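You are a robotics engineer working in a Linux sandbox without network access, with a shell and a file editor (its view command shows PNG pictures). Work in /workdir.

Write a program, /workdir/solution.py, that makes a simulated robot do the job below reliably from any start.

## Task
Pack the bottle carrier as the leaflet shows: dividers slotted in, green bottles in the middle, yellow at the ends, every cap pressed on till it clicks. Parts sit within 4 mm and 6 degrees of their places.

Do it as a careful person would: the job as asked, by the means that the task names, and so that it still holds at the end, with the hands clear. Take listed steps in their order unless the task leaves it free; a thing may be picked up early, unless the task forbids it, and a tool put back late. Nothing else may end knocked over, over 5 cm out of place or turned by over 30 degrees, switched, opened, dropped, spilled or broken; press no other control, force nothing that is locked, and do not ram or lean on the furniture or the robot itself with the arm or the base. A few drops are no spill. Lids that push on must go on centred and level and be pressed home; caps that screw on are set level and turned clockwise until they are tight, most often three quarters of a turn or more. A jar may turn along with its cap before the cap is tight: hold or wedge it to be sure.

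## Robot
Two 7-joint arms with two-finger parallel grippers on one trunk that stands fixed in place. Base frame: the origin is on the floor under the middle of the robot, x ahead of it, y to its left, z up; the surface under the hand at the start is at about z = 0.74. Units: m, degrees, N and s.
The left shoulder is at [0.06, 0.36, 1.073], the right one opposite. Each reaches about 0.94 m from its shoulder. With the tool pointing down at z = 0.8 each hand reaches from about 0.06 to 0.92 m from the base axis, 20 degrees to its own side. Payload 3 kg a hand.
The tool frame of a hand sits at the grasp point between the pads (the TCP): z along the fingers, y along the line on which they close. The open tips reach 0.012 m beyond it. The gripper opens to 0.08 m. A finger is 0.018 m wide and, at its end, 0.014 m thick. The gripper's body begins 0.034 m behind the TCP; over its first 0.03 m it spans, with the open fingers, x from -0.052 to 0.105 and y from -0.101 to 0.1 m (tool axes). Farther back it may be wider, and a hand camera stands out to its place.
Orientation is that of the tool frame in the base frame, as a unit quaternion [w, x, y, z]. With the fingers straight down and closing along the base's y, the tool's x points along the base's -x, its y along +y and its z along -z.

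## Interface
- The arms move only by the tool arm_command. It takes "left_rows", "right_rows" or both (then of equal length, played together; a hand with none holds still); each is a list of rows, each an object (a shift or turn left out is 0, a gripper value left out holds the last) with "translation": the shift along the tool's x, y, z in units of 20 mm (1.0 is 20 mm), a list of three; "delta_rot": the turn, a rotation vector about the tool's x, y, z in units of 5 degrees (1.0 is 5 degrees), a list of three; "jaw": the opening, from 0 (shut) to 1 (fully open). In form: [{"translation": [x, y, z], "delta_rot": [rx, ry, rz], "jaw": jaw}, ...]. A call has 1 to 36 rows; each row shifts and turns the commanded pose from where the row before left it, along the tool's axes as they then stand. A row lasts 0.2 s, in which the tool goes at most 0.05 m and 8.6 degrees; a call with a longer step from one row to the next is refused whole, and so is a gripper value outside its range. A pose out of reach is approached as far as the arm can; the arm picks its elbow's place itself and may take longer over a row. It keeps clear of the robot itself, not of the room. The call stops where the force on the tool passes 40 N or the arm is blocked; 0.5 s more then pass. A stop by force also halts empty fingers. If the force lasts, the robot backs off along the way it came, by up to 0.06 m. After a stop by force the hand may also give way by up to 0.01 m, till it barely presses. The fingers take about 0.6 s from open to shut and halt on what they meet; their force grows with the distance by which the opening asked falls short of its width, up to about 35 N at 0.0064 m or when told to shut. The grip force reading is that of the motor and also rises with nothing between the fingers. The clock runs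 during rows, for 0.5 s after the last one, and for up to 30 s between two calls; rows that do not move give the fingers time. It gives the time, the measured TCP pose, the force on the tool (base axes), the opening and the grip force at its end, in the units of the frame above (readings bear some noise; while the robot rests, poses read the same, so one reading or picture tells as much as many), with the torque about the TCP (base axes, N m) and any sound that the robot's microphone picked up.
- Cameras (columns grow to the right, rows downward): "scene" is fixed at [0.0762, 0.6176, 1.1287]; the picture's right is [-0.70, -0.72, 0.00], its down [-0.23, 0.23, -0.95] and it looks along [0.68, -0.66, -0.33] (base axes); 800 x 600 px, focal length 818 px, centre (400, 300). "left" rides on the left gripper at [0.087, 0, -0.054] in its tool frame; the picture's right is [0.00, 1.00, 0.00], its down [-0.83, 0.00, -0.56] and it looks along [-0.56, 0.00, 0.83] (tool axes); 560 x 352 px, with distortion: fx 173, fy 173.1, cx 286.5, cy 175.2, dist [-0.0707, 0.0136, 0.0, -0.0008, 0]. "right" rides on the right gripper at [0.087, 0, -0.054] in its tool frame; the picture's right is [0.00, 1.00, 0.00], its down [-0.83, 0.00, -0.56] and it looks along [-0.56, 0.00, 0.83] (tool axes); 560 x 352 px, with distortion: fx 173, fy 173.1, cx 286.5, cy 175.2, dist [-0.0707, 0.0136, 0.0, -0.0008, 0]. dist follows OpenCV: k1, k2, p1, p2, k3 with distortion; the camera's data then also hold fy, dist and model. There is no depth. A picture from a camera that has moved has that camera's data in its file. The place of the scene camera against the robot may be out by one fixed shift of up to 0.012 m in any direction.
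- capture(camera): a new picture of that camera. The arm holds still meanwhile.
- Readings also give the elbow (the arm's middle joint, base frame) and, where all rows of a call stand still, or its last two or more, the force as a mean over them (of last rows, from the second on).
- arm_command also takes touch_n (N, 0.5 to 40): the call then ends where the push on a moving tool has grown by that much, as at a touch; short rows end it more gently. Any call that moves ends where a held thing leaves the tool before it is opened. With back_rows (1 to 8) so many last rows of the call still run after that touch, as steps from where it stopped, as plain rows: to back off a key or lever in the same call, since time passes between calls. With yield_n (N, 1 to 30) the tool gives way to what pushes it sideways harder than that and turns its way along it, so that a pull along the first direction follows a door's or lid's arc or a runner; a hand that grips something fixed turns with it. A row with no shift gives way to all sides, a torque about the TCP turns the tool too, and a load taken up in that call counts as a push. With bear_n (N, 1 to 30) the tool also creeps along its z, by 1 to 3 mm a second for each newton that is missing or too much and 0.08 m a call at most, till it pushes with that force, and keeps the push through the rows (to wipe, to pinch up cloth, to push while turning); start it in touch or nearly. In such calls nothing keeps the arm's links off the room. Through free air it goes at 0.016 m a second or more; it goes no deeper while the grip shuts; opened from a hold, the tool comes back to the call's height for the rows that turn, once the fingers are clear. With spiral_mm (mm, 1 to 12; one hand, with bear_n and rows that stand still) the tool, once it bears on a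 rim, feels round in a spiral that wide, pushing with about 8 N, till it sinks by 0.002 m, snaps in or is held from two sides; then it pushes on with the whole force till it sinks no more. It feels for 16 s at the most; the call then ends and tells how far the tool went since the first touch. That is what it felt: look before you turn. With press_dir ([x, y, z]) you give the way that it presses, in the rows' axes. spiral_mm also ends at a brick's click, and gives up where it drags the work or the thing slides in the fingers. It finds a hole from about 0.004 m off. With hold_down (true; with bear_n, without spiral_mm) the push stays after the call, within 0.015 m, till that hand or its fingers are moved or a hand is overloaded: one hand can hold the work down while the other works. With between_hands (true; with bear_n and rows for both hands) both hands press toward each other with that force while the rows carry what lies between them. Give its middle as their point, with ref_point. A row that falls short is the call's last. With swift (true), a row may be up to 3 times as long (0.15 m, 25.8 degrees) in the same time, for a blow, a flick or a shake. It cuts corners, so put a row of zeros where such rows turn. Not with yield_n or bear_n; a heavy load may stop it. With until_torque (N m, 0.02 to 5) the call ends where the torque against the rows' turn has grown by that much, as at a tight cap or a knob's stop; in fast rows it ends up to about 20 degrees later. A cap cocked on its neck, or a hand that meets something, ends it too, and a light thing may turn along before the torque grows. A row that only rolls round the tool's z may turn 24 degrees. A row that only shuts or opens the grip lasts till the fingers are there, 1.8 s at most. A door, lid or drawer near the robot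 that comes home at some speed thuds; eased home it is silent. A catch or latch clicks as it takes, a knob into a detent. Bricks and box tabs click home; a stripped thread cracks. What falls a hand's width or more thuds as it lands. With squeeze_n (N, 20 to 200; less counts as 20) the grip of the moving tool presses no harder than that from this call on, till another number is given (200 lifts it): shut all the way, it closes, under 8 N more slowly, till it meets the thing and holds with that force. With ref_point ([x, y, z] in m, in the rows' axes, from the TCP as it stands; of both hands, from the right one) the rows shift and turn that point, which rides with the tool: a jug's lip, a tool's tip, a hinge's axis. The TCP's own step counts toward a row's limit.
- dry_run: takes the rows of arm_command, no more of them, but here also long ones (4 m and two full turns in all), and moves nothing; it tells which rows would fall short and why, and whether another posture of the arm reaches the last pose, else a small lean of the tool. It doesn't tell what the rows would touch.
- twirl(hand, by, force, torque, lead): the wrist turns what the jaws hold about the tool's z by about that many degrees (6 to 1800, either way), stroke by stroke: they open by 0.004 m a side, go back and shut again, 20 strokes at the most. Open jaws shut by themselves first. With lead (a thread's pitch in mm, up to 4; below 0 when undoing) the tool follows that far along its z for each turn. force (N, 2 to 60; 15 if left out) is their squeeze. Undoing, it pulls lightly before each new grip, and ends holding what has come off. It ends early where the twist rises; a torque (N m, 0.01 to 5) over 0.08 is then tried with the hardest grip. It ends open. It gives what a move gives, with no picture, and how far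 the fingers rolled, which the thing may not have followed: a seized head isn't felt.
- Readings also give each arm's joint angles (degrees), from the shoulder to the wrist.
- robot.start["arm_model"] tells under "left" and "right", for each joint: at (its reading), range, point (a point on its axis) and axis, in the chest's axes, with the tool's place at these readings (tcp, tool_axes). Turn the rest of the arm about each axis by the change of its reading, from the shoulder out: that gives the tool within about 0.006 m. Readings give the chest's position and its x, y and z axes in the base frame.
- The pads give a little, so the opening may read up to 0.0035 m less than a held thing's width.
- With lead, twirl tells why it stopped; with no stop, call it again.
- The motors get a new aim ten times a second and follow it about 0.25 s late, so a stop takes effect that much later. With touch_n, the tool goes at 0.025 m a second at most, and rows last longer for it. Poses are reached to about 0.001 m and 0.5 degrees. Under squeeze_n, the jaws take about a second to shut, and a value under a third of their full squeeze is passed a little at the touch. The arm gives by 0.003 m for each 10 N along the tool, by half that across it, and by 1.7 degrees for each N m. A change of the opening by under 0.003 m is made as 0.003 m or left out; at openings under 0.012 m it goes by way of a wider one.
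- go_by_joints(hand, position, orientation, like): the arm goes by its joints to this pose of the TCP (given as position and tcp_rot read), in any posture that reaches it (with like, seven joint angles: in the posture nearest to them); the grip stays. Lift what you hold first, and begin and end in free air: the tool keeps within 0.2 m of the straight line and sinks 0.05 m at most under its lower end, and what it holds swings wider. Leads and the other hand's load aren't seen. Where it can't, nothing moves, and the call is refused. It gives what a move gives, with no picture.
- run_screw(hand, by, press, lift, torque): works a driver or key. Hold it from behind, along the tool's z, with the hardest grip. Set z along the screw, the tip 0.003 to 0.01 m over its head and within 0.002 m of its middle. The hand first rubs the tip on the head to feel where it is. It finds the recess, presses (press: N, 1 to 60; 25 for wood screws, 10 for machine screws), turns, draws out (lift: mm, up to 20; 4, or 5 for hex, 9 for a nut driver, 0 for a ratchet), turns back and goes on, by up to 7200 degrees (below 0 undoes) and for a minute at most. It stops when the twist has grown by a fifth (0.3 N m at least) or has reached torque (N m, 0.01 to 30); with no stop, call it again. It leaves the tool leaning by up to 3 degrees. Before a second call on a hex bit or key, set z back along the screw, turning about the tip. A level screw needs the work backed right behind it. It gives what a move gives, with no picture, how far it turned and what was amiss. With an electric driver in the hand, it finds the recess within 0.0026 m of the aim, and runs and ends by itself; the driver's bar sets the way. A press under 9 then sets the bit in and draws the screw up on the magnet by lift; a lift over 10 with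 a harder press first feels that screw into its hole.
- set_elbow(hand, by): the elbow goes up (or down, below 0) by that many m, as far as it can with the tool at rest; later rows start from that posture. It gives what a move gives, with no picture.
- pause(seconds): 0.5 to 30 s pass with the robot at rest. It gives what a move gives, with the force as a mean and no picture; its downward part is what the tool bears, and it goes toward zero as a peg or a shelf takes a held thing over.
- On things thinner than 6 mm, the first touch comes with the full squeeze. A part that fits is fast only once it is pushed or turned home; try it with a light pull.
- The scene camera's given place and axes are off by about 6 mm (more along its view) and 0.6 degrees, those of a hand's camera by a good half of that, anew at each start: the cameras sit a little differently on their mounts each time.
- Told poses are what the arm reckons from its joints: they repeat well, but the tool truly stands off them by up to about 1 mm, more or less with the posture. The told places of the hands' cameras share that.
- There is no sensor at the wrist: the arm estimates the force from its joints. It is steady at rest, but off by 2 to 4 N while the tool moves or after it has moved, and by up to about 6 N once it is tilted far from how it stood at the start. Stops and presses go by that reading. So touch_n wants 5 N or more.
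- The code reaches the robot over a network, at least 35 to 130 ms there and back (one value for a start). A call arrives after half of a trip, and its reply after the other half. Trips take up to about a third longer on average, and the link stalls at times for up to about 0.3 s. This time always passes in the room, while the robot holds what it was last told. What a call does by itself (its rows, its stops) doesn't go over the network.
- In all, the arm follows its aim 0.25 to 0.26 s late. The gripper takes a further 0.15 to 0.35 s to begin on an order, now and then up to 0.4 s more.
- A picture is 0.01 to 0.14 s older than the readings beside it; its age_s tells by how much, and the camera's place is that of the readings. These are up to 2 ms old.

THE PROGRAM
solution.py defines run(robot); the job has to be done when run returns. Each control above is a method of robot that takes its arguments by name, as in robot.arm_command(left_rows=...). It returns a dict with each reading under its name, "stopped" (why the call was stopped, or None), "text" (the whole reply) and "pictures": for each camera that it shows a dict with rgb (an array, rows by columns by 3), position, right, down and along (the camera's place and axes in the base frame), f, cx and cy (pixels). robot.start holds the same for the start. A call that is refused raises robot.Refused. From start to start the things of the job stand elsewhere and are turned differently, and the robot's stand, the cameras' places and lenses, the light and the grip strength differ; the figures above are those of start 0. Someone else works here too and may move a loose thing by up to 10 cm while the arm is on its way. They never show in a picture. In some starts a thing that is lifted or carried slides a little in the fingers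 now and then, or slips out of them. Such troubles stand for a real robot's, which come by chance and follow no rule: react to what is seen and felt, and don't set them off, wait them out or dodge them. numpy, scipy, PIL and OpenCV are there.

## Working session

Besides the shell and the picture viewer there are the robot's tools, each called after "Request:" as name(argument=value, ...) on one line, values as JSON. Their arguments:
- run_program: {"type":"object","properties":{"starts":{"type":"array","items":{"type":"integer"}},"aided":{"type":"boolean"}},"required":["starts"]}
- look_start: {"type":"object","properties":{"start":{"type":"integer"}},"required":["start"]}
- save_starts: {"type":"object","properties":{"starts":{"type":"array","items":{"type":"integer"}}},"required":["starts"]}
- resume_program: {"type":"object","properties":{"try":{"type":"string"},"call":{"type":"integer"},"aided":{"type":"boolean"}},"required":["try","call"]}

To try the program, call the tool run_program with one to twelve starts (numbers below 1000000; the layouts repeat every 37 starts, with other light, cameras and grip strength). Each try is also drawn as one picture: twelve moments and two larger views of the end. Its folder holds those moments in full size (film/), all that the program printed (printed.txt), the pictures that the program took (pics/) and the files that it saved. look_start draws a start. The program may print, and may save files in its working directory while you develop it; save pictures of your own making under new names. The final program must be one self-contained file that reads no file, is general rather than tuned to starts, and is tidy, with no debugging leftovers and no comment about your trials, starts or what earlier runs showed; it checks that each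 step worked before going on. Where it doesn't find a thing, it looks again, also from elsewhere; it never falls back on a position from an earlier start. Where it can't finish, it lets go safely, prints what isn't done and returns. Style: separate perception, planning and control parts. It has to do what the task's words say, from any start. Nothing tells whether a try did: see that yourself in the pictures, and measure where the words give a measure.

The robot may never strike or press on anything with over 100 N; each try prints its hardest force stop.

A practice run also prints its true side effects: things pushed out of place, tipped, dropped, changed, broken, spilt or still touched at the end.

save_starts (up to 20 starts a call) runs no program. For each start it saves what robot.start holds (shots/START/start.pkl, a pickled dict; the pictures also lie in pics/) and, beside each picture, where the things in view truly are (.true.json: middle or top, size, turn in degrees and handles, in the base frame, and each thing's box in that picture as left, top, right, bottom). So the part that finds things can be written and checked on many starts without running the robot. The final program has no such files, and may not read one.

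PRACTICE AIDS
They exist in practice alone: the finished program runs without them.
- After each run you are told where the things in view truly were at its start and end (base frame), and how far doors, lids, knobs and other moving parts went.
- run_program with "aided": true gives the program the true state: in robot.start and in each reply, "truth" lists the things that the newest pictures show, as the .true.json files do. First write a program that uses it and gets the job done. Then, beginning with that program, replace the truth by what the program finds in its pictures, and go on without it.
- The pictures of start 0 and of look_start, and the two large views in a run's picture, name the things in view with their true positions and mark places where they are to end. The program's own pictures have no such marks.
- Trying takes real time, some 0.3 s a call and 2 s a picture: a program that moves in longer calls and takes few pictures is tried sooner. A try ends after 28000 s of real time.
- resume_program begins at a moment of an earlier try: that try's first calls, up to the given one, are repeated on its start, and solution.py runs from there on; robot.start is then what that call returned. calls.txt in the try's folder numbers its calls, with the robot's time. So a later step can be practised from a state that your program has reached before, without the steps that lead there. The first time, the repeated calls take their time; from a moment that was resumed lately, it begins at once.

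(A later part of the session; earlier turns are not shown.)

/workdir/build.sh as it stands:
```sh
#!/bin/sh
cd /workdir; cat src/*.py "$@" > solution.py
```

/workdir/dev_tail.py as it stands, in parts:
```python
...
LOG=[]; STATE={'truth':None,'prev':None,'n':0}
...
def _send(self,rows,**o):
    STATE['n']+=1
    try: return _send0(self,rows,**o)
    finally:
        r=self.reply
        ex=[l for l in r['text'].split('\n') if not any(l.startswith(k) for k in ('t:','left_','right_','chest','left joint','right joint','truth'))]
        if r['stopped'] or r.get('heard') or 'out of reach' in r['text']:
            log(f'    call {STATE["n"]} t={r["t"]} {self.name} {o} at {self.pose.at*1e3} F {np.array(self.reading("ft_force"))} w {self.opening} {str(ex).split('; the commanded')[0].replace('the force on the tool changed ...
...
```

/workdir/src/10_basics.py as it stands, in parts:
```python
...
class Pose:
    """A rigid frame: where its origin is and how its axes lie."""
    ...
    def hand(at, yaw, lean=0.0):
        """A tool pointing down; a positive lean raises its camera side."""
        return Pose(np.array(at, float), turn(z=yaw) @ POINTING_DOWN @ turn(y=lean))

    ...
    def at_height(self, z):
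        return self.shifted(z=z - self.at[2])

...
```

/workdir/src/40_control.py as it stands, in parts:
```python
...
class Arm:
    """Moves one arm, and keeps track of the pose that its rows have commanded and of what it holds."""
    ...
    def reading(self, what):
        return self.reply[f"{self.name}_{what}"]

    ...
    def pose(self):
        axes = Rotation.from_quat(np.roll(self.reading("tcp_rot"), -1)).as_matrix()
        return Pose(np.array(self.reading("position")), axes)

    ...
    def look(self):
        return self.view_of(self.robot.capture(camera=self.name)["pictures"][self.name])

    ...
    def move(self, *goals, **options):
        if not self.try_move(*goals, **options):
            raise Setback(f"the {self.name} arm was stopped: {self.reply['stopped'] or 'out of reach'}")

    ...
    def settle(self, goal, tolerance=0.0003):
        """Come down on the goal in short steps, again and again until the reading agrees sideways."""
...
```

```bash
cd /workdir && cat t17.py; cat a1.py; cat e5.py | head -60; grep -h "push 30\|no click" runs/020_start*/log.txt | awk '{print $4}' | sort -n | tr '\n' ' '
```

```text
from dv import *
import sys
np.set_printoptions(precision=2,suppress=True,linewidth=200)
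R=[]
for run in sys.argv[1:]:
    V=load_log(run)
    sc=Scene(); find_carrier(sc,V[6:14])
    T=V[6].truth
    things=[Thing('green' if 'refill' in x['name'] else 'cap',Pose.flat(*x['centre'][:2])) for x in T if 'bottle' in x['name']]
    for hand,vs,cal in (('left',V[6:10],V[2:4]),('right',V[10:14],V[4:6])):
        cam=vs[0].camera; old=cam.mount
        for v in vs+cal: v.camera=cam
        def model(x):
            cam.mount=MOUNT.nudged(x[:6])
            c=sc.carrier.moved_to(sc.carrier.pose.nudged([x[6],x[7],0,0,0,x[8]]))
            return [k for v in vs+cal for k in carrier_outline(v,c,False)+pad_outline(v)+[q for t in things for q in (foil_outline(v,t) if t.kind=='green' else cap_outline(v,t))]]
        ref=fit_outline(model,[3,3,3,1,1,1,2,2,1],(14,10,6,3,2),things).values[:6]
        o=np.r_[MOUNT.local(old.at)*1e3,turn_between(MOUNT.axes,old.axes)]
        MOUNT_SPREAD=(3,3,3,0.6,0.6,0.6)
        t0=time.time(); pose,fit=calibrate_hand_camera(cam,cal+vs,sc.carrier)
        print(run[4:],hand[0],'ref',ref,'old',(o-ref)[3:],'new',(fit.values[:6]-ref),f'{fit.support:.2f} {time.time()-t0:.1f}s'); R.append([o-ref,fit.values[:6]-ref,ref])
R=np.array(R); print('rms old,new,ref\n',np.sqrt((R**2).mean(0)),'\nmean\n',R.mean(0))
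import re,sys,glob
for f in sorted(glob.glob(sys.argv[1]+'/log.txt')):
    cur=None
    for l in open(f):
        if l.startswith('put_cap_on'): cur=[l.split()[3][0]]
        elif not l.startswith(' '): cur=None
        elif cur is not None:
            if 'look' in l and 'call' in l:
                m=re.search(r'yaw (\S+)( held.*true-believed (\[.*?\]))?',l); cur+=[f'yaw {m[1]:>4} tb {m[3]}']
            elif 'measure_held' in l:
                m=re.search(r'sup (\S+).*change\(tool\) (\[.*?\]) turn (\[.*?\])',l); cur+=[f'mh {m[1]} {m[2]} {m[3]}' if m else 'mh None']
            elif 'locate_neck' in l:
                m=re.search(r' n (\d+).*true-est (\[.*?\])',l); cur+=[f'neck {m[1]} {m[2]}' if m else 'neck ?']
            elif 'push 7' in l:
                m=re.search(r'left (\S+) side (\[.*?\])',l); print(f[5:-8],*cur,'MISS' if float(m[1])>8 else 'ok',m[2]); cur=cur[:1]+['  retry']
def run(robot):
    robot.start['pictures']={h:robot.capture(camera=h)['pictures'][h] for h in ('left','right')}
    L,R=Arm(robot,'left'),Arm(robot,'right'); A,B=(L,R) if L.opening<0.005 else (R,L)
    A.look(); T=STATE['truth']; x=max(T[:4],key=lambda x:x['centre'][2])
    d=Thing('long' if x is T[0] else 'short',Pose.flat(*x['centre'][:2],x['yaw']+90,x['centre'][2]-0.028))
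    A.load=as_gripped(A.pose,d)
    for z in (0.955,0.90,0.863):
        A.move(A.aim.at_height(z)); B.move(side_viewpoint(B.side,A.held)); A.look(); B.look()
    pickle.dump(LOG,open('log.pkl','wb'))
-9.7 -3.3 -2.8 -1.7 -1.3 -1.2 -1.0 -0.8 -0.7 -0.7 -0.6 -0.6 -0.6 -0.5 -0.5 -0.4 -0.4 -0.4 -0.4 -0.4 -0.4 -0.3 -0.3 -0.2 -0.2 -0.2 -0.2 -0.2 -0.1 -0.1 -0.1 -0.1 -0.1 -0.1 -0.1 -0.1 -0.0 -0.0 -0.0 0.0 0.0 0.1 0.1 0.2 0.2 0.2 0.3 0.3 0.3 0.3 0.3 0.4 0.5 0.5 0.5 0.5 0.6 0.6 0.6 0.7 0.7 0.7 0.8 1.1 1.3 
```

```bash
cd /workdir && grep -A28 "put_cap_on" runs/020_start8/log.txt | sed -n 1,90p | cut -c1-230
```

```text
put_cap_on [call 283] left seat:cap[26. 78.]
  look 62 call 285 left [683.2  98.4 924.4] yaw -44 held[14] true-believed [-0.5  0.2 -1. ] tilt 0 (0.2)
    carrier_in sup 0.93 n 28 weak 0.71 v [ 2.3 -0.4 -0.1] [661.8  19.2] 1.3
    measure_held cap sup 0.85 n 40 weak 0.77 v [ 1.  -0.  -0.6 -0.4] change(tool) [-1.  -0.   0.6] turn [ 0.  -0.4 -0. ] true-est [-0.1  0.5  1.6] dyaw 31.7
    locate_neck sup 1.00 n 17 weak 1.00 v [ 0.2 -1.4] true-est [ 1.1 -0.6 -0.5] dyaw 69.0
    call 287 t=604.8 left {'touch_n': 7.0} at [683.4  97.2 883.5] F [ 2.2 -1.5  1.5] w 0.0283 ["stopped in row 7 (left hand): touch 
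    push 7.0 left 0.5 side [ 0.4 -0.3]
    call 288 t=607.9 left {'touch_n': 30.0} at [684.5  96.7 882.4] F [1.  0.7 3.5] w 0.0283 ['heard: snap', "stopped in row 12 (left hand): touch snap
    push 30.0 left -0.6 side [ 1.5 -0.8]
take [call 290] opt(0.0,-1,yaw 60,lean 0) cap[ 523.5 -247.7]
  look 63 call 293 right [ 523.5 -247.9  924.1] yaw 60
      moved [14] bottle cap [684.  98. 920.]->[684.  98. 877.] tilt 0 yaw -102.0
    locate cap True sup 1.00 n 18 weak 1.00 v [-1.7 -1.3] 
  look 64 call 295 right [ 522.2 -249.2  803.9] yaw 60
    locate cap True sup 0.89 n 16 weak 0.89 v [-0.  -0.7] 
    grip cap w 0.029 at [ 521.5 -249.7  756.2] F 39.2
put_cap_on [call 298] right seat:cap[-26. -78.]
  look 65 call 300 right [637.1 -59.  925.5] yaw 47
    carrier_in sup 1.00 n 21 weak 1.00 v [-2.1  0.1 -0.2] [659.7  19.2] 1.1
    measure_held cap sup 0.85 n 40 weak 0.40 v [ 0.9 -0.2  0.1  0.4] change(tool) [-0.9 -0.2 -0.1] turn [0.  0.4 0. ] 
    locate_neck sup 0.65 n 11 weak 0.65 v [-3.4  0.3] true-est [ 0.9  0.2 -0.5] dyaw 16.0
    call 305 t=639.8 right {'touch_n': 7.0} at [634.3 -59.4 883.3] F [1.3 0.5 0.9] w 0.029 ["stopped in row 8 (right hand): touch 
    push 7.0 left 1.2 side [1.1 0.5]
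    call 306 t=642.5 right {'touch_n': 30.0} at [634.5 -59.  882. ] F [2.5 1.8 3.3] w 0.029 ['heard: snap', "stopped in row 11 (right hand): touch snap
    push 30.0 left -0.1 side [1.3 0.9]
take [call 308] opt(0.0,1,yaw -45,lean 0) cap[382.  320.9]
  look 66 call 311 left [381.  320.4 925.1] yaw -45
    locate cap True sup 1.00 n 18 weak 1.00 v [0.3 0.7] true-est [-0.3 -0.6  0. ] dyaw -77.0
  look 67 call 313 left [382.1 321.3 804.8] yaw -45
    locate cap True sup 1.00 n 18 weak 1.00 v [-0.6  0.4] true-est [ 0.3 -1.   0. ] dyaw -77.0
    grip cap w 0.0283 at [381.8 322.4 756.4] F 39.1
put_cap_on [call 316] left seat:cap[-26.  78.]
  look 68 call 318 left [632.2  96.7 925.9] yaw -44 held[15] true-believed [-0.8  0.   0.5] tilt 0 (0.1)
    carrier_in sup 0.85 n 17 weak 0.57 v [1.9 0.8 0.2] [661.6  20.1] 1.3
    measure_held cap sup 0.85 n 40 weak 0.60 v [ 1.1 -0.1 -0.7 -0.7] change(tool) [-1.1 -0.1  0.7] turn [-0.  -0.7  0. ] true-est [0.  0.1 0.2] dyaw -32.1
    locate_neck sup 1.00 n 17 weak 1.00 v [1.3 0.8] true-est [ 0.6 -0.6 -0.5] dyaw 65.0
    call 320 t=671.5 left {'touch_n': 7.0} at [633.6  98.1 884. ] F [1.2 0.6 0.7] w 0.0283 ["stopped in row 8 (left hand): touch 
    push 7.0 left 0.9 side [ 0.9 -0.2]
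    call 321 t=674.3 left {'touch_n': 30.0} at [635.4  97.5 882.7] F [ 0.9 -0.1  2.4] w 0.0283 ['heard: snap', "stopped in row 11 (left hand): touch snap
    push 30.0 left -0.4 side [ 2.7 -0.8]
take [call 323] opt(0.0,-1,yaw 75,lean 0) cap[ 466.1 -100.8]
  look 69 call 326 right [ 464.8 -100.3  924.6] yaw 75
      moved [15] bottle cap [633.  96. 920.]->[635.  98. 877.] tilt 0 yaw -166.0
    locate cap True sup 1.00 n 18 weak 1.00 v [-1.6 -2.3] 
  look 70 call 328 right [ 464.  -103.2  804.4] yaw 75
    locate cap True sup 0.89 n 16 weak 0.89 v [-0.3 -0.6] 
    grip cap w 0.0283 at [ 464.8 -103.4  756.6] F 39.1
put_cap_on [call 331] right seat:cap[ 26. -78.]
  look 71 call 333 right [689.9 -57.6 924.9] yaw 46
    carrier_in sup 0.94 n 31 weak 0.86 v [-1.1 -1.5 -0. ] [660.5  18.5] 1.3
    measure_held cap sup 0.85 n 40 weak 0.40 v [ 1.7 -0.1 -0.5 -0.1] change(tool) [-1.7 -0.1  0.5] turn [ 0.  -0.1 -0. ] 
    locate_neck sup 0.59 n 10 weak 0.59 v [-4.7 -0.2] true-est [ 1.3  0.6 -0.5] dyaw -34.0
    call 335 t=702.9 right {'touch_n': 7.0} at [684.6 -58.  898.4] F [ 1.3  1.1 -0.4] w 0.0283 ["stopped in row 4 (right hand): touch 
    push 7.0 left 15.3 side [0.9 0.4]
  look 72 call 338 right [683.5 -58.7 924.7] yaw 46
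    carrier_in sup 1.00 n 32 weak 1.00 v [-0.   0.3 -0.1] [660.5  18.8] 1.2
    measure_held cap sup 0.79 n 37 weak 0.20 v [-0.1 -0.   0.1 -0.1] change(tool) [ 0.1 -0.  -0.1] turn [ 0.  -0.1 -0. ] 
    locate_neck sup 0.65 n 11 weak 0.65 v [-3.4 -0.4] true-est [ 0.   0.8 -0.5] dyaw -34.0
    call 343 t=711.1 right {'touch_n': 7.0} at [684.9 -59.5 899.2] F [2.9 1.1 1. ] w 0.0283 ["stopped in row 4 (right hand): touch 
    push 7.0 left 16.2 side [ 0.7 -0.1]
  look 73 call 346 right [683.8 -59.1 925.1] yaw 47
    carrier_in sup 1.00 n 32 weak 1.00 v [ 0.1 -0.3 -0. ] [660.6  18.5] 1.2
    measure_held cap sup 0.85 n 40 weak 0.40 v [ 0.   0.   0.  -0.1] change(tool) [-0.  0. -0.] turn [ 0.  -0.1  0. ] 
    locate_neck sup 0.65 n 11 weak 0.65 v [-3.7 -0.4] true-est [ 0.3  0.8 -0.5] dyaw -34.0
    call 351 t=720.5 right {'touch_n': 7.0} at [686.2 -58.2 884. ] F [1.5 1.2 0.9] w 0.0283 ["stopped in row 8 (right hand): touch 
    push 7.0 left 1.0 side [ 0.6 -0.6]
    call 352 t=723.4 right {'touch_n': 30.0} at [687.  -57.2 882.8] F [3.6 1.3 2.5] w 0.0283 ['heard: snap', "stopped in row 11 (right hand): touch snap
    push 30.0 left -0.2 side [1.4 0.4]
take [call 354] opt(0.0,1,yaw -30,lean 0) cap[525.5 129.3]
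  look 74 call 357 left [526.3 129.2 923.8] yaw -30
    locate cap True sup 1.00 n 18 weak 1.00 v [0.6 0. ] true-est [-0.1 -0.3  0. ] dyaw -67.0
  look 75 call 359 left [526.2 130.1 803.3] yaw -30
    locate cap True sup 0.94 n 17 weak 0.94 v [-1.1  0.2] true-est [ 1.  -0.5  0. ] dyaw -67.0
    grip cap w 0.029 at [525.3 129.8 755.6] F 39.0
put_cap_on [call 362] left seat:cap[26. 26.]
  look 76 call 364 left [685.8  44.7 924.8] yaw -44 held[13] true-believed [-1.5  0.3  0.2] tilt 0 (0.1)
    carrier_in sup 0.95 n 39 weak 0.86 v [0.9 0.5 0.1] [661.5  19. ] 1.3
    measure_held cap sup 0.79 n 37 weak 0.40 v [ 1.1 -0.   0.1 -1.3] change(tool) [-1.1 -0.  -0.1] turn [-0.  -1.3 -0. ] true-est [ 0.7 -0.2 -0.3] dyaw -37.3
    locate_neck sup 1.00 n 17 weak 1.00 v [-0.1 -0.5] true-est [ 0.  -0.5 -0.5] dyaw 76.0
    call 366 t=752.8 left {'touch_n': 7.0} at [686.1  44.7 883.1] F [-0.7  0.9  1.7] w 0.029 ["stopped in row 7 (left hand): touch 
    push 7.0 left 1.6 side [ 0.5 -0.2]
    call 367 t=755.7 left {'touch_n': 30.0} at [688.5  43.8 881.9] F [ 2.  -0.6  2.9] w 0.029 ['heard: snap', "stopped in row 12 (left hand): touch snap
    push 30.0 left 0.4 side [ 2.9 -1.1]
take [call 369] opt(0.0,-1,yaw 75,lean 0) cap[ 425.2 -178.3]
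  look 77 call 372 right [ 425.3 -179.1  925.4] yaw 75
      moved [13] bottle cap [687.  44. 920.]->[688.  45. 877.] tilt 0 yaw 9.0
    locate cap True sup 1.00 n 18 weak 1.00 v [-2.5 -2.4] 
  look 78 call 374 right [ 422.8 -181.4  803. ] yaw 75
    locate cap True sup 0.94 n 17 weak 0.94 v [ 0.2 -0.3] 
    grip cap w 0.029 at [ 422.8 -181.1  755.9] F 39.4
```

```bash
cd /workdir && grep -l spiral *.py runs/*/printed.txt runs/*/calls.txt 2>/dev/null; grep -c "no click" runs/0{19,20}*/printed.txt; python3 a1.py 'runs/020_start*' | cut -c1-170
```

```text
e3.py
runs/012_start1/printed.txt
runs/019_start0/printed.txt:0
runs/019_start3/printed.txt:0
runs/019_start5/printed.txt:0
runs/019_start7/printed.txt:0
runs/020_start1/printed.txt:1
runs/020_start10/printed.txt:0
runs/020_start11/printed.txt:0
runs/020_start12/printed.txt:0
runs/020_start13/printed.txt:0
runs/020_start14/printed.txt:0
runs/020_start15/printed.txt:0
runs/020_start2/printed.txt:0
runs/020_start4/printed.txt:0
runs/020_start6/printed.txt:0
runs/020_start8/printed.txt:0
runs/020_start9/printed.txt:0
020_start1 r yaw   44 tb None mh 0.77 [-0.2  0.1 -0.1] [-0.   0.5 -0. ] neck 15 [ 0.6  0.9 -0.5] ok [ 0.7 -0.2]
020_start1 l yaw  -46 tb [-0.9  0.  -0.2] yaw   -0 tb [-0.5 -0.2  0.2] yaw   -0 tb [-0.7  0.5  0.2] mh 0.72 [ 0.7 -0.2  0. ] [-0.  -0.5  0. ] neck 16 [ 0.6 -0.9 -0.5] MIS
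020_start1 l   retry yaw  -46 tb [-1.6 -0.   0.3] mh 0.79 [-0.8  0.1 -0.2] [0.  0.4 0. ] neck 16 [ 0.4 -0.6 -0.5] ok [ 0.9 -0.6]
020_start1 r yaw   45 tb None mh 0.83 [ 0.4  0.2 -0.5] [-0.   0.4  0. ] neck 9 [ 0.2  1.1 -0.5] ok [ 0.8 -0.6]
020_start1 l yaw  -46 tb [-1.2 -0.   0.1] mh 0.70 [-1.2  0.   0.3] [-0.   0.2 -0. ] neck 17 [ 0.5 -0.1 -0.5] ok [0.4 0. ]
020_start1 l yaw  -46 tb [-1.2  0.2 -0. ] mh 0.83 [-0.7 -0.1  0.3] [-0.  -0.1  0. ] neck 17 [ 0.8 -0.1 -0.5] ok [ 0.6 -0.1]
020_start1 r yaw   45 tb None mh 0.74 [-0.7  0.3  0.1] [0.  0.3 0. ] neck 15 [-0.1 -0.2 -0.5] ok [0.5 0.4]
020_start1 r yaw   44 tb None mh 0.79 [ 0.   0.  -0.3] [-0.   0.7 -0. ] neck 17 [ 0.2  0.4 -0.5] MISS [0.1 0.6]
020_start1 r   retry yaw   44 tb None mh 0.79 [ 0.1 -0.  -0. ] [-0.   0.3 -0. ] neck 15 [ 0.2  0.3 -0.5] ok [0.3 0.8]
020_start1 l yaw  -46 tb [-1.1  0.  -0.5] mh 0.53 [-4.9  0.2  1.8] [ 0.  -0.9 -0. ] neck 17 [ 0.3  0.  -0.5] MISS [ 0.1 -0.6]
020_start1 l   retry yaw  -46 tb [ 3.6  0.3 -2.4] mh 0.70 [-0.6 -0.7  9.6] [ 0.  21.2 -0. ] neck 17 [ 0.5 -0.3 -0.5] ok [ 0.1 -0.5]
020_start10 r yaw   46 tb None mh 0.85 [-0.2 -0.1 -0.3] [0.  0.1 0. ] neck 10 [-0.5 -0.4 -0.5] ok [-0.2 -0.3]
020_start10 l yaw  -44 tb [-0.9 -0.3  0. ] mh 0.87 [-1.3 -0.   0.5] [-0.  -0.3 -0. ] neck 17 [-0.1 -1.1 -0.5] MISS [ 0.3 -0.4]
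020_start10 l   retry yaw  -44 tb [ 0.5 -0.  -0.7] mh 0.81 [-0.2 -0.   0.1] [-0.  0. -0.] neck 17 [-0.1 -0.7 -0.5] MISS [ 0.4 -0.1]
020_start10 l   retry yaw  -44 tb [ 0.7  0.  -0.5] mh 0.81 [ 0.   0.  -0.1] [-0.  -0.3 -0. ] neck 17 [ 0.  -0.5 -0.5] ok [ 0.5 -0.2]
020_start10 l yaw  -44 tb [-0.9 -0.  -0.8] mh 0.85 [-0.6  0.   0.3] [0.  0.3 0. ] neck 17 [ 0.2 -0.2 -0.5] ok [ 0.4 -0.3]
020_start10 r yaw  136 tb None mh 0.91 [-0.3 -0.1 -0.1] [-0.   0.2  0. ] neck 12 [-0.3 -0.5 -0.5] ok [ 0.3 -0. ]
020_start10 l yaw  -45 tb [-1.   0.1  0.1] mh 0.68 [-0.9  0.   0.5] [0.  0.2 0. ] neck 16 [ 0.4  0.2 -0.5] ok [0.5 0.1]
020_start10 r yaw   46 tb None mh 0.87 [-0.5  0.  -0.4] [ 0.   0.2 -0. ] neck 17 [-0.6 -0.4 -0.5] ok [0.4 0.3]
020_start10 r yaw   46 tb None mh 0.89 [-0.9 -0.1 -0.2] [ 0.   0.3 -0. ] neck 17 [-1.1  0.1 -0.5] ok [-0.2  0.1]
020_start10 l yaw  -44 tb [-1.5 -0.5 -0.1] mh 0.85 [-2.  -0.1  1.1] [-0.   0.7  0. ] neck 17 [-0.4 -1.  -0.5] ok [ 0.4 -0.7]
020_start11 l yaw  -45 tb [ 0.1 -0.1 -0.2] mh 0.72 [ 0.3  0.1 -0.8] [-0.  -0.1  0. ] neck 17 [ 0.1  0.1 -0.5] MISS [ 0.5 -0.2]
020_start11 l   retry yaw  -46 tb [-0.4 -0.7  1. ] mh 0.70 [ 0.1  0.  -0. ] [ 0.   0.2 -0. ] neck 17 [-0.1 -0.2 -0.5] ok [ 0.1 -0.5]
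020_start11 r yaw   45 tb None mh 0.94 [ 0.1  0.1 -0.5] [0.  0.4 0. ] neck 9 [ 1.   0.2 -0.5] ok [0.1 0.4]
020_start11 l yaw -135 tb [0.2 0.1 0.1] mh 0.77 [-0.1  0.1 -0.1] [ 0.   0.2 -0. ] neck 16 [ 0.2  0.3 -0.5] ok [ 0.6 -0. ]
020_start11 l yaw  -45 tb [-0.7 -0.2 -0.7] mh 0.77 [-0.4  0.4 -0.3] [-0.   0.6  0. ] neck 17 [-0.3  0.6 -0.5] ok [0.6 0. ]
020_start11 l yaw  -45 tb None mh 0.85 [-0.9  0.2  0. ] [-0.  -0.1  0. ] neck 17 [-0.2  0.4 -0.5] ok [ 0.8 -0.1]
020_start11 r yaw  135 tb None mh 0.91 [-0.5  0.1  0.1] [-0.   0.2 -0. ] neck 14 [-0.7  0.1 -0.5] ok [ 0.2 -0.2]
020_start11 r yaw   45 tb None mh 0.89 [-1.9  0.1  0.4] [0.  0.3 0. ] neck 14 [ 0.6  0.5 -0.5] ok [-0.   0.5]
020_start11 l yaw  -45 tb [-1.  -0.3  0.1] mh 0.72 [-0.9  0.1  0. ] [ 0.  -0.2  0. ] neck 17 [ 0.1  0.3 -0.5] ok [ 0.3 -0.1]
020_start12 r yaw   45 tb None mh 0.89 [-1.9 -0.1  0.6] [ 0.   0.2 -0. ] neck 11 [ 1.1  0.9 -0.5] ok [0.7 1.2]
020_start12 l yaw  -45 tb [-0.8 -0.4  0.3] mh 0.89 [-0.6  0.   0.2] [-0.   0.5  0. ] neck 16 [ 0.  -0.6 -0.5] ok [-0.  0.]
020_start12 r yaw   45 tb None mh 0.89 [-0.4  0.   0.3] [-0.   0.5  0. ] neck 10 [ 1.2  0.8 -0.5] ok [0.8 0.5]
020_start14 r yaw   46 tb None mh 0.91 [-0.7 -0.1 -0.2] [-0.   0.9  0. ] neck 11 [ 0.8  0.9 -0.5] ok [0.6 0.6]
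020_start14 l yaw  -44 tb [-1.5 -0.1  0.4] mh 0.81 [-1.8  0.1  1. ] [-0.  -0.2  0. ] neck 16 [ 0.2 -0.5 -0.5] ok [ 0.3 -0.6]
020_start14 r yaw   46 tb None mh 0.89 [-1.1 -0.2  0.3] [ 0.   0.7 -0. ] neck 13 [ 1.2  0.7 -0.5] ok [0.8 0.4]
020_start14 r yaw   47 tb None mh 0.89 [-0.  -0.1 -0.1] [ 0.   0.8 -0. ] neck 17 [ 0.3  0.6 -0.5] ok [ 0.1 -0.2]
020_start14 r yaw   46 tb None mh 0.87 [-1.  -0.1  0.4] [-0.   0.7 -0. ] neck 17 [ 0.6  0.8 -0.5] ok [0.5 0.5]
020_start14 l yaw  -44 tb [-1.2  0.3 -0.6] mh 0.87 [-2.4  0.1  1.4] [ 0.  -2.5 -0. ] neck 16 [ 0.2 -0.2 -0.5] ok [ 0.8 -1.1]
020_start14 l yaw  -44 tb [-1.6  0.3 -0. ] mh 0.85 [-2.1  0.3  1.1] [ 0.  -0.6 -0. ] neck 15 [ 0.4 -0.7 -0.5] ok [ 0.8 -0.7]
020_start14 r yaw   46 tb [-0.8  0.2  0. ] mh 0.87 [-1.3 -0.   0.2] [-0.   0.3  0. ] neck 17 [ 0.4  0.7 -0.5] ok [0.6 0.1]
020_start15 r yaw   45 tb None mh 0.83 [-0.8  0.1  0.3] [-0.   0.4 -0. ] neck 11 [ 0.9  0.8 -0.5] ok [ 0.6 -0.1]
020_start15 l yaw  -45 tb [-0.5  0.2 -0.4] mh 0.83 [ 0.1 -0.  -0.8] [-0.   0.1 -0. ] neck 15 [-0.4  0.3 -0.5] ok [-0. -0.]
020_start15 r yaw   46 tb None mh 0.89 [-1.3  0.1  0.4] [-0.   0.4 -0. ] neck 16 [ 0.5  0.8 -0.5] MISS [-0.3  0.2]
020_start15 r   retry yaw   45 tb None mh 0.89 [-0. -0. -0.] [-0.  0.  0.] neck 14 [0.9 0.5 0.5] ok [0.3 0.5]
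020_start15 r yaw   45 tb None mh 0.91 [-0.8  0.1  0.2] [ 0.   0.4 -0. ] neck 17 [-0.1  0.  -0.5] ok [ 0.5 -0.2]
020_start15 r yaw   45 tb None mh 0.87 [-1.7  0.1  0.4] [-0.   0.4 -0. ] neck 17 [ 0.1 -0.3 -0.5] ok [0.3 0.2]
020_start15 l yaw  -45 tb [-1.   0.8 -0.3] mh 0.68 [-0.  -0.  -0.5] [-0.  -0.1 -0. ] neck 17 [ 1.1 -0.5 -0.5] ok [ 0.8 -0.4]
020_start15 l yaw  -45 tb [1.2 0.  0. ] mh 0.77 [ 0.4 -0.1 -0.5] [ 0.   0.1 -0. ] neck 17 [-0.1  1.2 -0.5] MISS [ 0.5 -0.8]
020_start15 l   retry yaw  -45 tb [ 0.2 -0.   0.2] mh 0.79 [-0.1 -0.   0.1] [0.  0.4 0. ] neck 15 [-0.   0.9 -0.5] ok [ 0.9 -0.4]
020_start15 r yaw   45 tb [ 0.7  0.4 -0.6] mh 0.87 [0.  0.3 0.3] [ 0. -0.  0.] neck 16 [-0.2 -0.3 -0.5] ok [0.7 0.2]
020_start4 r yaw   47 tb None mh 0.89 [-0.1 -0.  -0.2] [-0.   0.9  0. ] neck 9 [ 1.2  0.9 -0.5] ok [0.7 0.1]
020_start4 l yaw  -43 tb [ 0.2 -0.5 -0.3] mh 0.87 [-0.7 -0.1 -0. ] [ 0.  -0.5 -0. ] neck 16 [ 0.1 -0.4 -0.5] ok [-0.1 -0.4]
020_start4 l yaw -133 tb [-0.6 -0.5  0. ] mh 0.68 [-0.  -0.1 -1.5] [ 0.  -2.4  0. ] neck 17 [-0.1 -0.7 -0.5] ok [ 0.3 -0.4]
020_start4 r yaw   47 tb None mh 0.83 [-1.9 -0.1  0.3] [-0.   0.9 -0. ] neck 13 [ 0.9  1.2 -0.5] ok [0.6 0.2]
020_start4 l yaw  -80 tb [-1.1  0.2  0. ] mh 0.85 [-0.6 -0.1  0.1] [-0.   0.1 -0. ] neck 17 [ 0.1  0.1 -0.5] ok [ 1.1 -1. ]
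020_start4 l yaw  -80 tb [-1.4 -0.2  0.2] mh 0.83 [-1.6  0.  -0.2] [-0.  -1.1 -0. ] neck 17 [-0.7  0.2 -0.5] ok [ 0.7 -0.7]
020_start6 r yaw   44 tb None mh 0.79 [-1.3 -0.1 -0.1] [-0.   0.5  0. ] neck 15 [ 0.2 -0.9 -0.5] ok [0.8 0.1]
020_start6 l yaw  -46 tb [-0.8 -0.8 -0. ] mh 0.89 [-0.8  0.   0.3] [-0.   0.2  0. ] neck 16 [ 0.1 -0.1 -0.5] ok [ 0.1 -0.6]
020_start6 r yaw   44 tb None mh 0.83 [-0.4  0.1 -0.3] [-0.   0.6  0. ] neck 10 [ 0.4 -0.1 -0.5] ok [0.1 0.1]
020_start6 l yaw  -46 tb [-0.7 -0.2 -0.5] mh 0.83 [-1.2  0.2  0.2] [ 0.  -0.4  0. ] neck 17 [-0.  -0.4 -0.5] ok [ 0.2 -0.3]
020_start6 l yaw  -46 tb [-0.1  0.1 -0.4] mh 0.89 [-0.5  0.1 -0. ] [-0.   0.1 -0. ] neck 17 [ 0.3 -0.3 -0.5] ok [-0.2 -0. ]
020_start6 r yaw   45 tb None mh 0.83 [-0.3 -0.1 -0. ] [-0.   0.4 -0. ] neck 17 [ 0.9 -0.9 -0.5] ok [0.1 0.1]
020_start6 r yaw   44 tb None mh 0.79 [-0.2  0.1 -0.3] [0.  0.8 0. ] neck 17 [ 0.5 -0.3 -0.5] ok [-0.3 -0.5]
020_start6 l yaw  -46 tb [-1.  -0.1 -0.3] mh 0.74 [-1.4  0.3  0.6] [ 0.  -0.6  0. ] neck 17 [ 0.8 -0.1 -0.5] ok [ 0.6 -0.5]
020_start8 l yaw  -44 tb [-0.5  0.2 -1. ] mh 0.85 [-1.  -0.   0.6] [ 0.  -0.4 -0. ] neck 17 [ 1.1 -0.6 -0.5] ok [ 0.4 -0.3]
020_start8 r yaw   47 tb None mh 0.85 [-0.9 -0.2 -0.1] [0.  0.4 0. ] neck 11 [ 0.9  0.2 -0.5] ok [1.1 0.5]
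020_start8 l yaw  -44 tb [-0.8  0.   0.5] mh 0.85 [-1.1 -0.1  0.7] [-0.  -0.7  0. ] neck 17 [ 0.6 -0.6 -0.5] ok [ 0.9 -0.2]
020_start8 r yaw   46 tb None mh 0.85 [-1.7 -0.1  0.5] [ 0.  -0.1 -0. ] neck 10 [ 1.3  0.6 -0.5] MISS [0.9 0.4]
020_start8 r   retry yaw   46 tb None mh 0.79 [ 0.1 -0.  -0.1] [ 0.  -0.1 -0. ] neck 11 [ 0.   0.8 -0.5] MISS [ 0.7 -0.1]
020_start8 r   retry yaw   47 tb None mh 0.85 [-0.  0. -0.] [ 0.  -0.1  0. ] neck 11 [ 0.3  0.8 -0.5] ok [ 0.6 -0.6]
020_start8 l yaw  -44 tb [-1.5  0.3  0.2] mh 0.79 [-1.1 -0.  -0.1] [-0.  -1.3 -0. ] neck 17 [ 0.  -0.5 -0.5] ok [ 0.5 -0.2]
020_start8 r yaw   47 tb None mh 0.89 [-0.6 -0.1  0.2] [-0.   0.5  0. ] neck 17 [-0.1 -0.7 -0.5] MISS [0.2 0.3]
020_start8 r   retry yaw   47 tb None mh 0.91 [-0. -0.  0.] [-0.  0. -0.] neck 17 [ 0.1 -0.3 -0.5] ok [0.4 0.6]
020_start8 r yaw   46 tb None mh 0.83 [-1.8 -0.1  0.5] [-0.  0. -0.] neck 15 [-0.5  0.4 -0.5] ok [0.8 0.3]
020_start8 l yaw  -43 tb [-1.  -0.7 -0.2] mh 0.79 [-0.9 -0.1 -0.2] [-0.  -0.9 -0. ] neck 17 [ 0.5 -0.7 -0.5] ok [ 0. -0.]
```

```bash
cd /workdir && cat e3.py; cut -c1-260 runs/012_start1/printed.txt | head -60; grep -B12 -A10 "mh\|sup 0.53" runs/020_start1/log.txt | cut -c1-220 | head -50
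```

```text
def put_div(R,c,i,base,off):
    x=tr(R,i); g=Pose.hand([*x['centre'][:2],0.795],x['yaw']+180).nudged([off,0,0,0,0,0])
    R.move(g.at_height(0.93),opening=0.02);R.move(g.at_height(0.86)); R.look(); R.settle(g); R.set_opening(0)
    R.move(R.aim.at_height(0.90),step=0.015); R.look()
    R.move((c*base).shifted(z=0.045));R.move((c*base).shifted(z=0.01)); c,f=fit_carrier([R.look()],c)
    goal=c*base; R.settle(goal); R.try_move(goal.shifted(z=-0.062),step=0.004,touch_n=7); show(R,'down'); tr(R,i)
    R.set_opening(0.02); R.move(R.aim.at_height(0.93)); c,f=fit_carrier([R.look()],c); print(c.at*1e3,c.yaw)
    return c
def put_bottle(A,c,i,cell,offs=()):
    x=tr(A,i); g=Pose.hand([*x['centre'][:2],0.868],0)
    A.move(A.aim.at_height(1.0),g.at_height(1.0),opening=0.05); A.look(); A.move(g.at_height(0.92)); A.look(); A.settle(g); A.look(); A.set_opening(0); show(A,'grip'); tr(A,i)
    A.move(A.aim.at_height(1.03),step=0.02); tr(A,i)
    base=Pose.hand([*cell,CARRIER_HEIGHT+0.128],0)
    A.move((c*base).at_height(1.03)); tr(A,i); A.move((c*base).shifted(z=0.012)); c,f=fit_carrier([A.look()],c); print(f); tr(A,i)
    for dx,dy in offs:
        goal=(c*base).shifted(dx*1e-3,dy*1e-3,0.002); A.settle(goal); e=(A.pose.at-goal.at)*1e3; c0=c
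        ok=A.try_move(goal.shifted(z=-0.025),step=0.003,touch_n=6); e2=(A.pose.at-goal.at)*1e3; F=A.force
        A.move(A.aim.at_height(goal.at[2]+0.007)); c,f=fit_carrier([A.look()],c)
        print('bottle',dx,dy,'err',e[:2],e2[:2],'in' if ok else 'STOP','depth below rim %.1f'%(-e2[2]-2),F,'carrier moved',(c.at-c0.at)[:2]*1e3,'%.2f'%(c.yaw-c0.yaw),'%.2f'%f.support); tr(A,i)
    goal=c*base; A.settle(goal); A.try_move(goal.shifted(z=-0.062),step=0.004,touch_n=7); show(A,'down'); tr(A,i)
    A.set_opening(0.04); A.move(A.aim.at_height(0.95)); tr(A,i)
    return c
def put_cap(A,i,b,off,z=0.7555,**opt):
    x=tr(A,i); g=Pose.hand([*x['centre'][:2],z],0)
    A.move(A.aim.at_height(0.95),g.at_height(0.95),opening=0.05); A.look(); A.move(g.at_height(0.81)); A.look(); A.settle(g); A.look(); A.set_opening(0); show(A,'grip'); tr(A,i)
    A.move(A.aim.at_height(0.95),step=0.02); tr(A,i)
    x=tr(A,b); goal=Pose.hand([x['centre'][0]+off[0]*1e-3,x['centre'][1]+off[1]*1e-3,0.883+z-0.74+0.003],0)
    A.move(goal.at_height(0.95)); A.look(); A.move(goal.at_height(0.925)); A.look(); A.settle(goal); tr(A,i)
    A.try_move(goal.shifted(z=-0.03),step=0.002,touch_n=6); show(A,'touch'); tr(A,i); tr(A,b)
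    for n in (12,20,30):
        A.try_move(A.aim.shifted(z=-0.015),step=0.002,touch_n=n); show(A,'press',n); print({k:v for k,v in A.reply.items() if 'sound' in k or 'heard' in k}); tr(A,i)
    A.move(A.aim.shifted(z=0.004)); show(A,'eased')
    A.set_opening(0.04); A.move(A.aim.at_height(0.95)); tr(A,i); tr(A,b)

def arms(robot):
    P={h:robot.capture(camera=h)['pictures'][h] for h in ('left','right')}
    robot.start['pictures']=P
    return Arm(robot,'left'),Arm(robot,'right')

def cap_scan(A,i,b,offs,final,z=0.7555,**opt):
    x=tr(A,i); g=Pose.hand([*x['centre'][:2],z],0)
    A.move(A.aim.at_height(0.95),g.at_height(0.95),opening=0.05); A.look(); A.move(g.at_height(0.81)); A.look(); A.settle(g); A.look(); A.set_opening(0); show(A,'grip'); tr(A,i)
    A.move(A.aim.at_height(0.95),step=0.02); tr(A,i)
    for off in offs+[final]:
        x=tr(A,b); goal=Pose.hand([x['centre'][0]+off[0]*1e-3,x['centre'][1]+off[1]*1e-3,0.883+z-0.74+0.003],0)
        A.move(goal.at_height(A.aim.at[2])); A.move(goal.at_height(0.915)); A.look(); A.settle(goal); tr(A,i)
        if off is final: break
        ok=A.try_move(goal.shifted(z=-0.016),step=0.002,touch_n=6); print('OFF',off,ok,(A.pose.at-goal.at)*1e3,A.force,A.reply.get('heard')); tr(A,i); tr(A,b)
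        A.move(A.aim.at_height(0.915),step=0.005)
    if opt:
        A._send([{}]*3,**opt); show(A,'bear'); A.aim=A.pose
    else:
        A.try_move(goal.shifted(z=-0.05),step=0.002,touch_n=30); show(A,'press'); A.aim=A.pose
    tr(A,i); tr(A,b)
    A.set_opening(0.04); A.try_move(A.aim.at_height(0.95)); show(A,'up'); tr(A,i); tr(A,b)
def run(robot):
    L,R=arms(robot)
    cap_scan(R,12,9,[(1,0),(0,-1.5),(-2,0),(0,2.5),(3,0),(0,-4),(-5,0)],[0,0]); dump()
    cap_scan(R,13,10,[],[2.5,0],bear_n=25,spiral_mm=5); dump()
    cap_scan(R,14,8,[],[0,0],bear_n=28); dump()
   T 12 bottle cap [0.418, 0.046, 0.751] -67.0 0 [0.74, 0.762]
grip p [418.2  46.  755. ] F [ 0.8  1.2 -0.2] w 0.0289 []
   T 12 bottle cap [0.418, 0.046, 0.751] -67.0 0 [0.74, 0.762]
   T 12 bottle cap [0.418, 0.046, 0.947] -67.0 0 [0.936, 0.958]
   T 9 refill bottle [0.579, -0.031, 0.813] 148.0 0 [0.744, 0.883]
   T 12 bottle cap [0.58, -0.031, 0.897] -67.0 0 [0.886, 0.908]
OFF (1, 0) False [ 0.5  0.6 -3.3] [0.2 0.2 0.3] None
   T 12 bottle cap [0.58, -0.03, 0.894] -67.0 0 [0.883, 0.905]
   T 9 refill bottle [0.579, -0.031, 0.813] 148.0 0 [0.744, 0.883]
   T 9 refill bottle [0.579, -0.031, 0.813] 148.0 0 [0.744, 0.883]
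   T 12 bottle cap [0.579, -0.033, 0.897] -67.0 0 [0.886, 0.908]
OFF (0, -1.5) True [ -0.4  -0.4 -16.3] [0.  1.6 0. ] None
   T 12 bottle cap [0.578, -0.032, 0.881] -67.0 0 [0.87, 0.892]
   T 9 refill bottle [0.579, -0.031, 0.814] 148.0 0 [0.744, 0.883]
   T 9 refill bottle [0.579, -0.031, 0.814] 148.0 0 [0.744, 0.883]
   T 12 bottle cap [0.577, -0.031, 0.897] -67.0 0 [0.886, 0.908]
OFF (-2, 0) False [ 0.8  0.2 -4.7] [ 0.7 -0.1 -0.4] None
   T 12 bottle cap [0.578, -0.031, 0.893] -67.0 0 [0.882, 0.904]
   T 9 refill bottle [0.579, -0.031, 0.814] 148.0 0 [0.744, 0.883]
   T 9 refill bottle [0.579, -0.031, 0.813] 148.0 0 [0.744, 0.883]
   T 12 bottle cap [0.579, -0.029, 0.897] -67.0 0 [0.886, 0.908]
OFF (0, 2.5) False [ 0.9  0.2 -3.3] [-0.1  0.  -0.7] None
   T 12 bottle cap [0.579, -0.028, 0.894] -67.0 0 [0.883, 0.905]
   T 9 refill bottle [0.579, -0.031, 0.813] 148.0 0 [0.744, 0.883]
   T 9 refill bottle [0.579, -0.031, 0.813] 148.0 0 [0.744, 0.883]
   T 12 bottle cap [0.582, -0.031, 0.897] -67.0 0 [0.886, 0.908]
OFF (3, 0) False [ 0.6  0.3 -3.5] [1.4 0.1 0.3] None
   T 12 bottle cap [0.582, -0.031, 0.894] -67.0 0 [0.883, 0.905]
   T 9 refill bottle [0.579, -0.031, 0.813] 148.0 0 [0.744, 0.883]
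   T 9 refill bottle [0.579, -0.031, 0.813] 148.0 0 [0.744, 0.883]
   T 12 bottle cap [0.579, -0.035, 0.897] -66.0 0 [0.886, 0.908]
OFF (0, -4) False [ 0.3  0.  -3.2] [1.3 0.1 0.6] None
   T 12 bottle cap [0.579, -0.035, 0.894] -66.0 0 [0.883, 0.905]
   T 9 refill bottle [0.579, -0.031, 0.813] 148.0 0 [0.744, 0.883]
   T 9 refill bottle [0.579, -0.031, 0.813] 148.0 0 [0.744, 0.883]
   T 12 bottle cap [0.574, -0.031, 0.898] -66.0 0 [0.886, 0.909]
OFF (-5, 0) False [ 0.7  0.3 -3.3] [0.3 0.4 0.5] None
   T 12 bottle cap [0.575, -0.031, 0.894] -66.0 0 [0.883, 0.905]
   T 9 refill bottle [0.579, -0.031, 0.813] 148.0 0 [0.744, 0.883]
   T 9 refill bottle [0.579, -0.031, 0.813] 148.0 0 [0.744, 0.883]
   T 12 bottle cap [0.579, -0.031, 0.898] -66.0 0 [0.886, 0.909]
press p [579.6 -31.  881.2] F [ 0.5 -0.4  1.1] w 0.0287 ['heard: snap', "stopped in row 20 (right hand): the force on the tool changed by as much as was asked; the commanded pose now lies on the row's line, as far along as the tool got"]
   T 12 bottle cap [0.58, -0.031, 0.877] -66.0 0 [0.866, 0.888]
   T 9 refill bottle [0.579, -0.031, 0.814] 148.0 0 [0.744, 0.883]
up p [578.8 -31.2 950.1] F [ 0.4  0.  -0.5] w 0.0398 []
   T 12 bottle cap [0.579, -0.031, 0.877] -66.0 0 [0.866, 0.888]
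   T 9 refill bottle [0.579, -0.031, 0.813] 148.0 0 [0.744, 0.883]
   T 13 bottle cap [0.527, 0.166, 0.751] -153.0 0 [0.74, 0.762]
Traceback (most recent call last):
  File "solution.py", line 523, in run
    cap_scan(R,13,10,[],[2.5,0],bear_n=25,spiral_mm=5); dump()
    ~~~~~~~~^^^^^^^^^^^^^^^^^^^^^^^^^^^^^^^^^^^^^^^^^^
  File "solution.py", line 506, in cap_scan
    A.move(A.aim.at_height(0.95),g.at_height(0.95),opening=0.05); A.look(); A.move(g.at_height(0.81)); A.look(); A.settle(g); A.look(); A.set_opening(0); show(A,'grip'); tr(A,i)
                                                                                                                 ~~~~~~~~^^^
  File "solution.py", line 413, in settle
    push 30.0 left 0.5 side [ 1.4 -0.6]
take [call 326] opt(0.0,-1,yaw 45,lean 0) cap[ 605.4 -324.9]
  look 71 call 329 right [ 604.4 -324.9  924.9] yaw 45
      moved [14] bottle cap [598.  78. 920.]->[597.  79. 877.] tilt 0 yaw 143.0
    locate cap True sup 1.00 n 18 weak 1.00 v [ 0.7 -0.6] 
  look 72 call 331 right [ 605.7 -326.4  804.4] yaw 45
    locate cap True sup 0.89 n 16 weak 0.89 v [-0.   0.1] 
    grip cap w 0.0287 at [ 605.5 -325.8  756.4] F 42.9
put_cap_on [call 334] right seat:cap[-26. -78.]
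  look 73 call 336 right [596.1 -78.3 925.4] yaw 45
    carrier_in sup 1.00 n 20 weak 1.00 v [ 0.6 -1.6 -0.5] [623.4  -2. ] -0.9
    measure_held cap sup 0.83 n 39 weak 0.20 v [-0.4  0.2  0.5  0.4] change(tool) [ 0.4  0.2 -0.5] turn [-0.   0.4  0. ] 
    locate_neck sup 0.53 n 9 weak 0.53 v [-0.4 -3. ] true-est [ 0.2  1.1 -0.5] dyaw 15.0
    call 338 t=675.5 right {'touch_n': 7.0} at [596.4 -82.1 884.1] F [-0.2  1.9  0.3] w 0.0287 ["stopped in row 7 (right hand): touch 
    push 7.0 left 2.2 side [ 0.8 -0.6]
    call 339 t=678.1 right {'touch_n': 30.0} at [596.9 -81.1 882.5] F [1.1 0.3 0. ] w 0.0287 ['heard: snap', "stopped in row 10 (right hand): touch snap
    push 30.0 left 0.6 side [1.3 0.4]
take [call 341] opt(0.0,1,yaw -45,lean 0) cap[415.2 315.7]
  look 74 call 344 left [413.9 315.4 925.1] yaw -45
    locate cap True sup 1.00 n 18 weak 1.00 v [0.4 0.5] true-est [ 0.4 -0.2  0. ] dyaw -44.0
  look 75 call 346 left [414.7 315.6 804.5] yaw -45
    locate cap True sup 1.00 n 18 weak 1.00 v [ 0.2 -0.1] true-est [ 0.1 -0.2  0. ] dyaw -44.0
    grip cap w 0.0282 at [415.9 316.1 756.9] F 43.1
--
    push 7.0 left 1.8 side [0.3 0.8]
    call 409 t=805.1 right {'touch_n': 30.0} at [598.8 -28.7 883. ] F [-0.8  1.5  2.7] w 0.0275 ['heard: snap', "stopped in row 10 (right hand): touch snap
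    push 30.0 left 0.6 side [1.  0.6]
take [call 411] opt(0.0,1,yaw -90,lean 0) cap[418.4  44.9]
  look 87 call 414 left [419.2  45.2 924.1] yaw -90
    locate cap True sup 1.00 n 18 weak 1.00 v [-0.6  1.6] true-est [ 0.2 -0.5  0. ] dyaw 23.0
  look 88 call 416 left [418.9  46.1 804. ] yaw -90
    locate cap True sup 1.00 n 18 weak 1.00 v [0.1 0. ] true-est [ 0.1 -0.5  0. ] dyaw 23.0
    grip cap w 0.0289 at [418.5  46.4 756.1] F 43.1
put_cap_on [call 419] left seat:cap[26. 26.]
  look 89 call 421 left [651.2  23.7 924.6] yaw -46 held[12] true-believed [-1.1  0.  -0.5] tilt 0 (0.1)
    carrier_in sup 0.95 n 37 weak 0.92 v [-0.6  0.7  0.2] [623.3  -0.9] -0.7
    measure_held cap sup 0.53 n 25 weak 0.00 v [-3.7  0.3 -1.5  1.1] change(tool) [-4.9  0.2  1.8] turn [ 0.  -0.9 -0. ] true-est [-2.6  2.5  2.3] dyaw -66.8
    locate_neck sup 1.00 n 17 weak 1.00 v [-0.6  1. ] true-est [ 0.3  0.  -0.5] dyaw -17.0
    call 426 t=835.7 left {'touch_n': 7.0} at [646.5  27.5 899.2] F [-1.   0.  -0.9] w 0.0289 ["stopped in row 4 (left hand): touch 
    push 7.0 left 15.2 side [ 0.1 -0.6]
  look 90 call 429 left [646.9  28.3 924.5] yaw -46 held[12] true-believed [ 3.6  0.3 -2.4] tilt 1 (0.1)
    carrier_in sup 1.00 n 39 weak 1.00 v [-0.1  0.1  0. ] [623.1  -0.9] -0.7
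    measure_held cap sup 0.70 n 33 weak 0.54 v [-0.7 -0.7 -1.4  1.2] change(tool) [-0.6 -0.7  9.6] turn [ 0.  21.2 -0. ] true-est [-4.9  6.5 12.8] dyaw -67.4
    locate_neck sup 1.00 n 17 weak 1.00 v [-0.8  1.3] true-est [ 0.5 -0.3 -0.5] dyaw -17.0
    call 433 t=843.7 left {'touch_n': 7.0} at [638.9  36.4 894.9] F [-0.7  1.1 -1.6] w 0.0287 ["stopped in row 6 (left hand): touch 
    push 7.0 left 5.5 side [ 0.1 -0.5]
    call 434 t=846.9 left {'touch_n': 30.0} at [639.8  37.1 886.6] F [-1.6  0.2  1. ] w 0.0287 ["stopped in row 13 (left hand): touch 
```

```bash
cd /workdir && cat > e6.py <<'EOF'
def run(robot):
    robot.start['pictures']={h:robot.capture(camera=h)['pictures'][h] for h in ('left','right')}
    A=Arm(robot,'left')
    def T(i): return np.array(STATE['truth'][i]['centre'])
    A.look()
    b=min(range(4,12),key=lambda i:np.linalg.norm(T(i)[:2]-[0.684,0.098]))
    for off in ((2,0),(0,2.5),(-3,0),(0,-3.5),(3,3),(-1.5,1.5),(5,0)):
        A.move(Pose.hand([*T(b)[:2],0.925],-45)); A.look()
        goal=Pose.hand([*(T(b)[:2]+np.array(off)*1e-3),0.883+0.016+0.002],-45)
        A.settle(goal)
        t0=A.reply['t']
        A._send([{}]*2,bear_n=8,spiral_mm=6)
        txt=[l for l in A.reply['text'].split('\n') if not any(l.startswith(k) for k in ('t:','left_','right_','chest','left joint','right joint','truth'))]
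        p=A.pose.at; F=A.reading('ft_force'); dt=A.reply['t']-t0; A.look()
        print(off,'dt %.1f'%dt,(p-goal.at)*1e3,F,txt,'cap-bottle',(T(14)-T(b))*1e3,STATE['truth'][14]['tilt'],'bottle',T(b)*1e3,'long',T(0)*1e3)
        A.move(A.aim.at_height(0.925),step=0.005); A.look(); print('   after: cap-tcp',(T(14)-A.pose.at)*1e3,STATE['truth'][14]['tilt'],T(b)*1e3)
    pickle.dump(LOG,open('log.pkl','wb'))
EOF
./build.sh dev_tail.py e6.py
```

```text
(no output)
```

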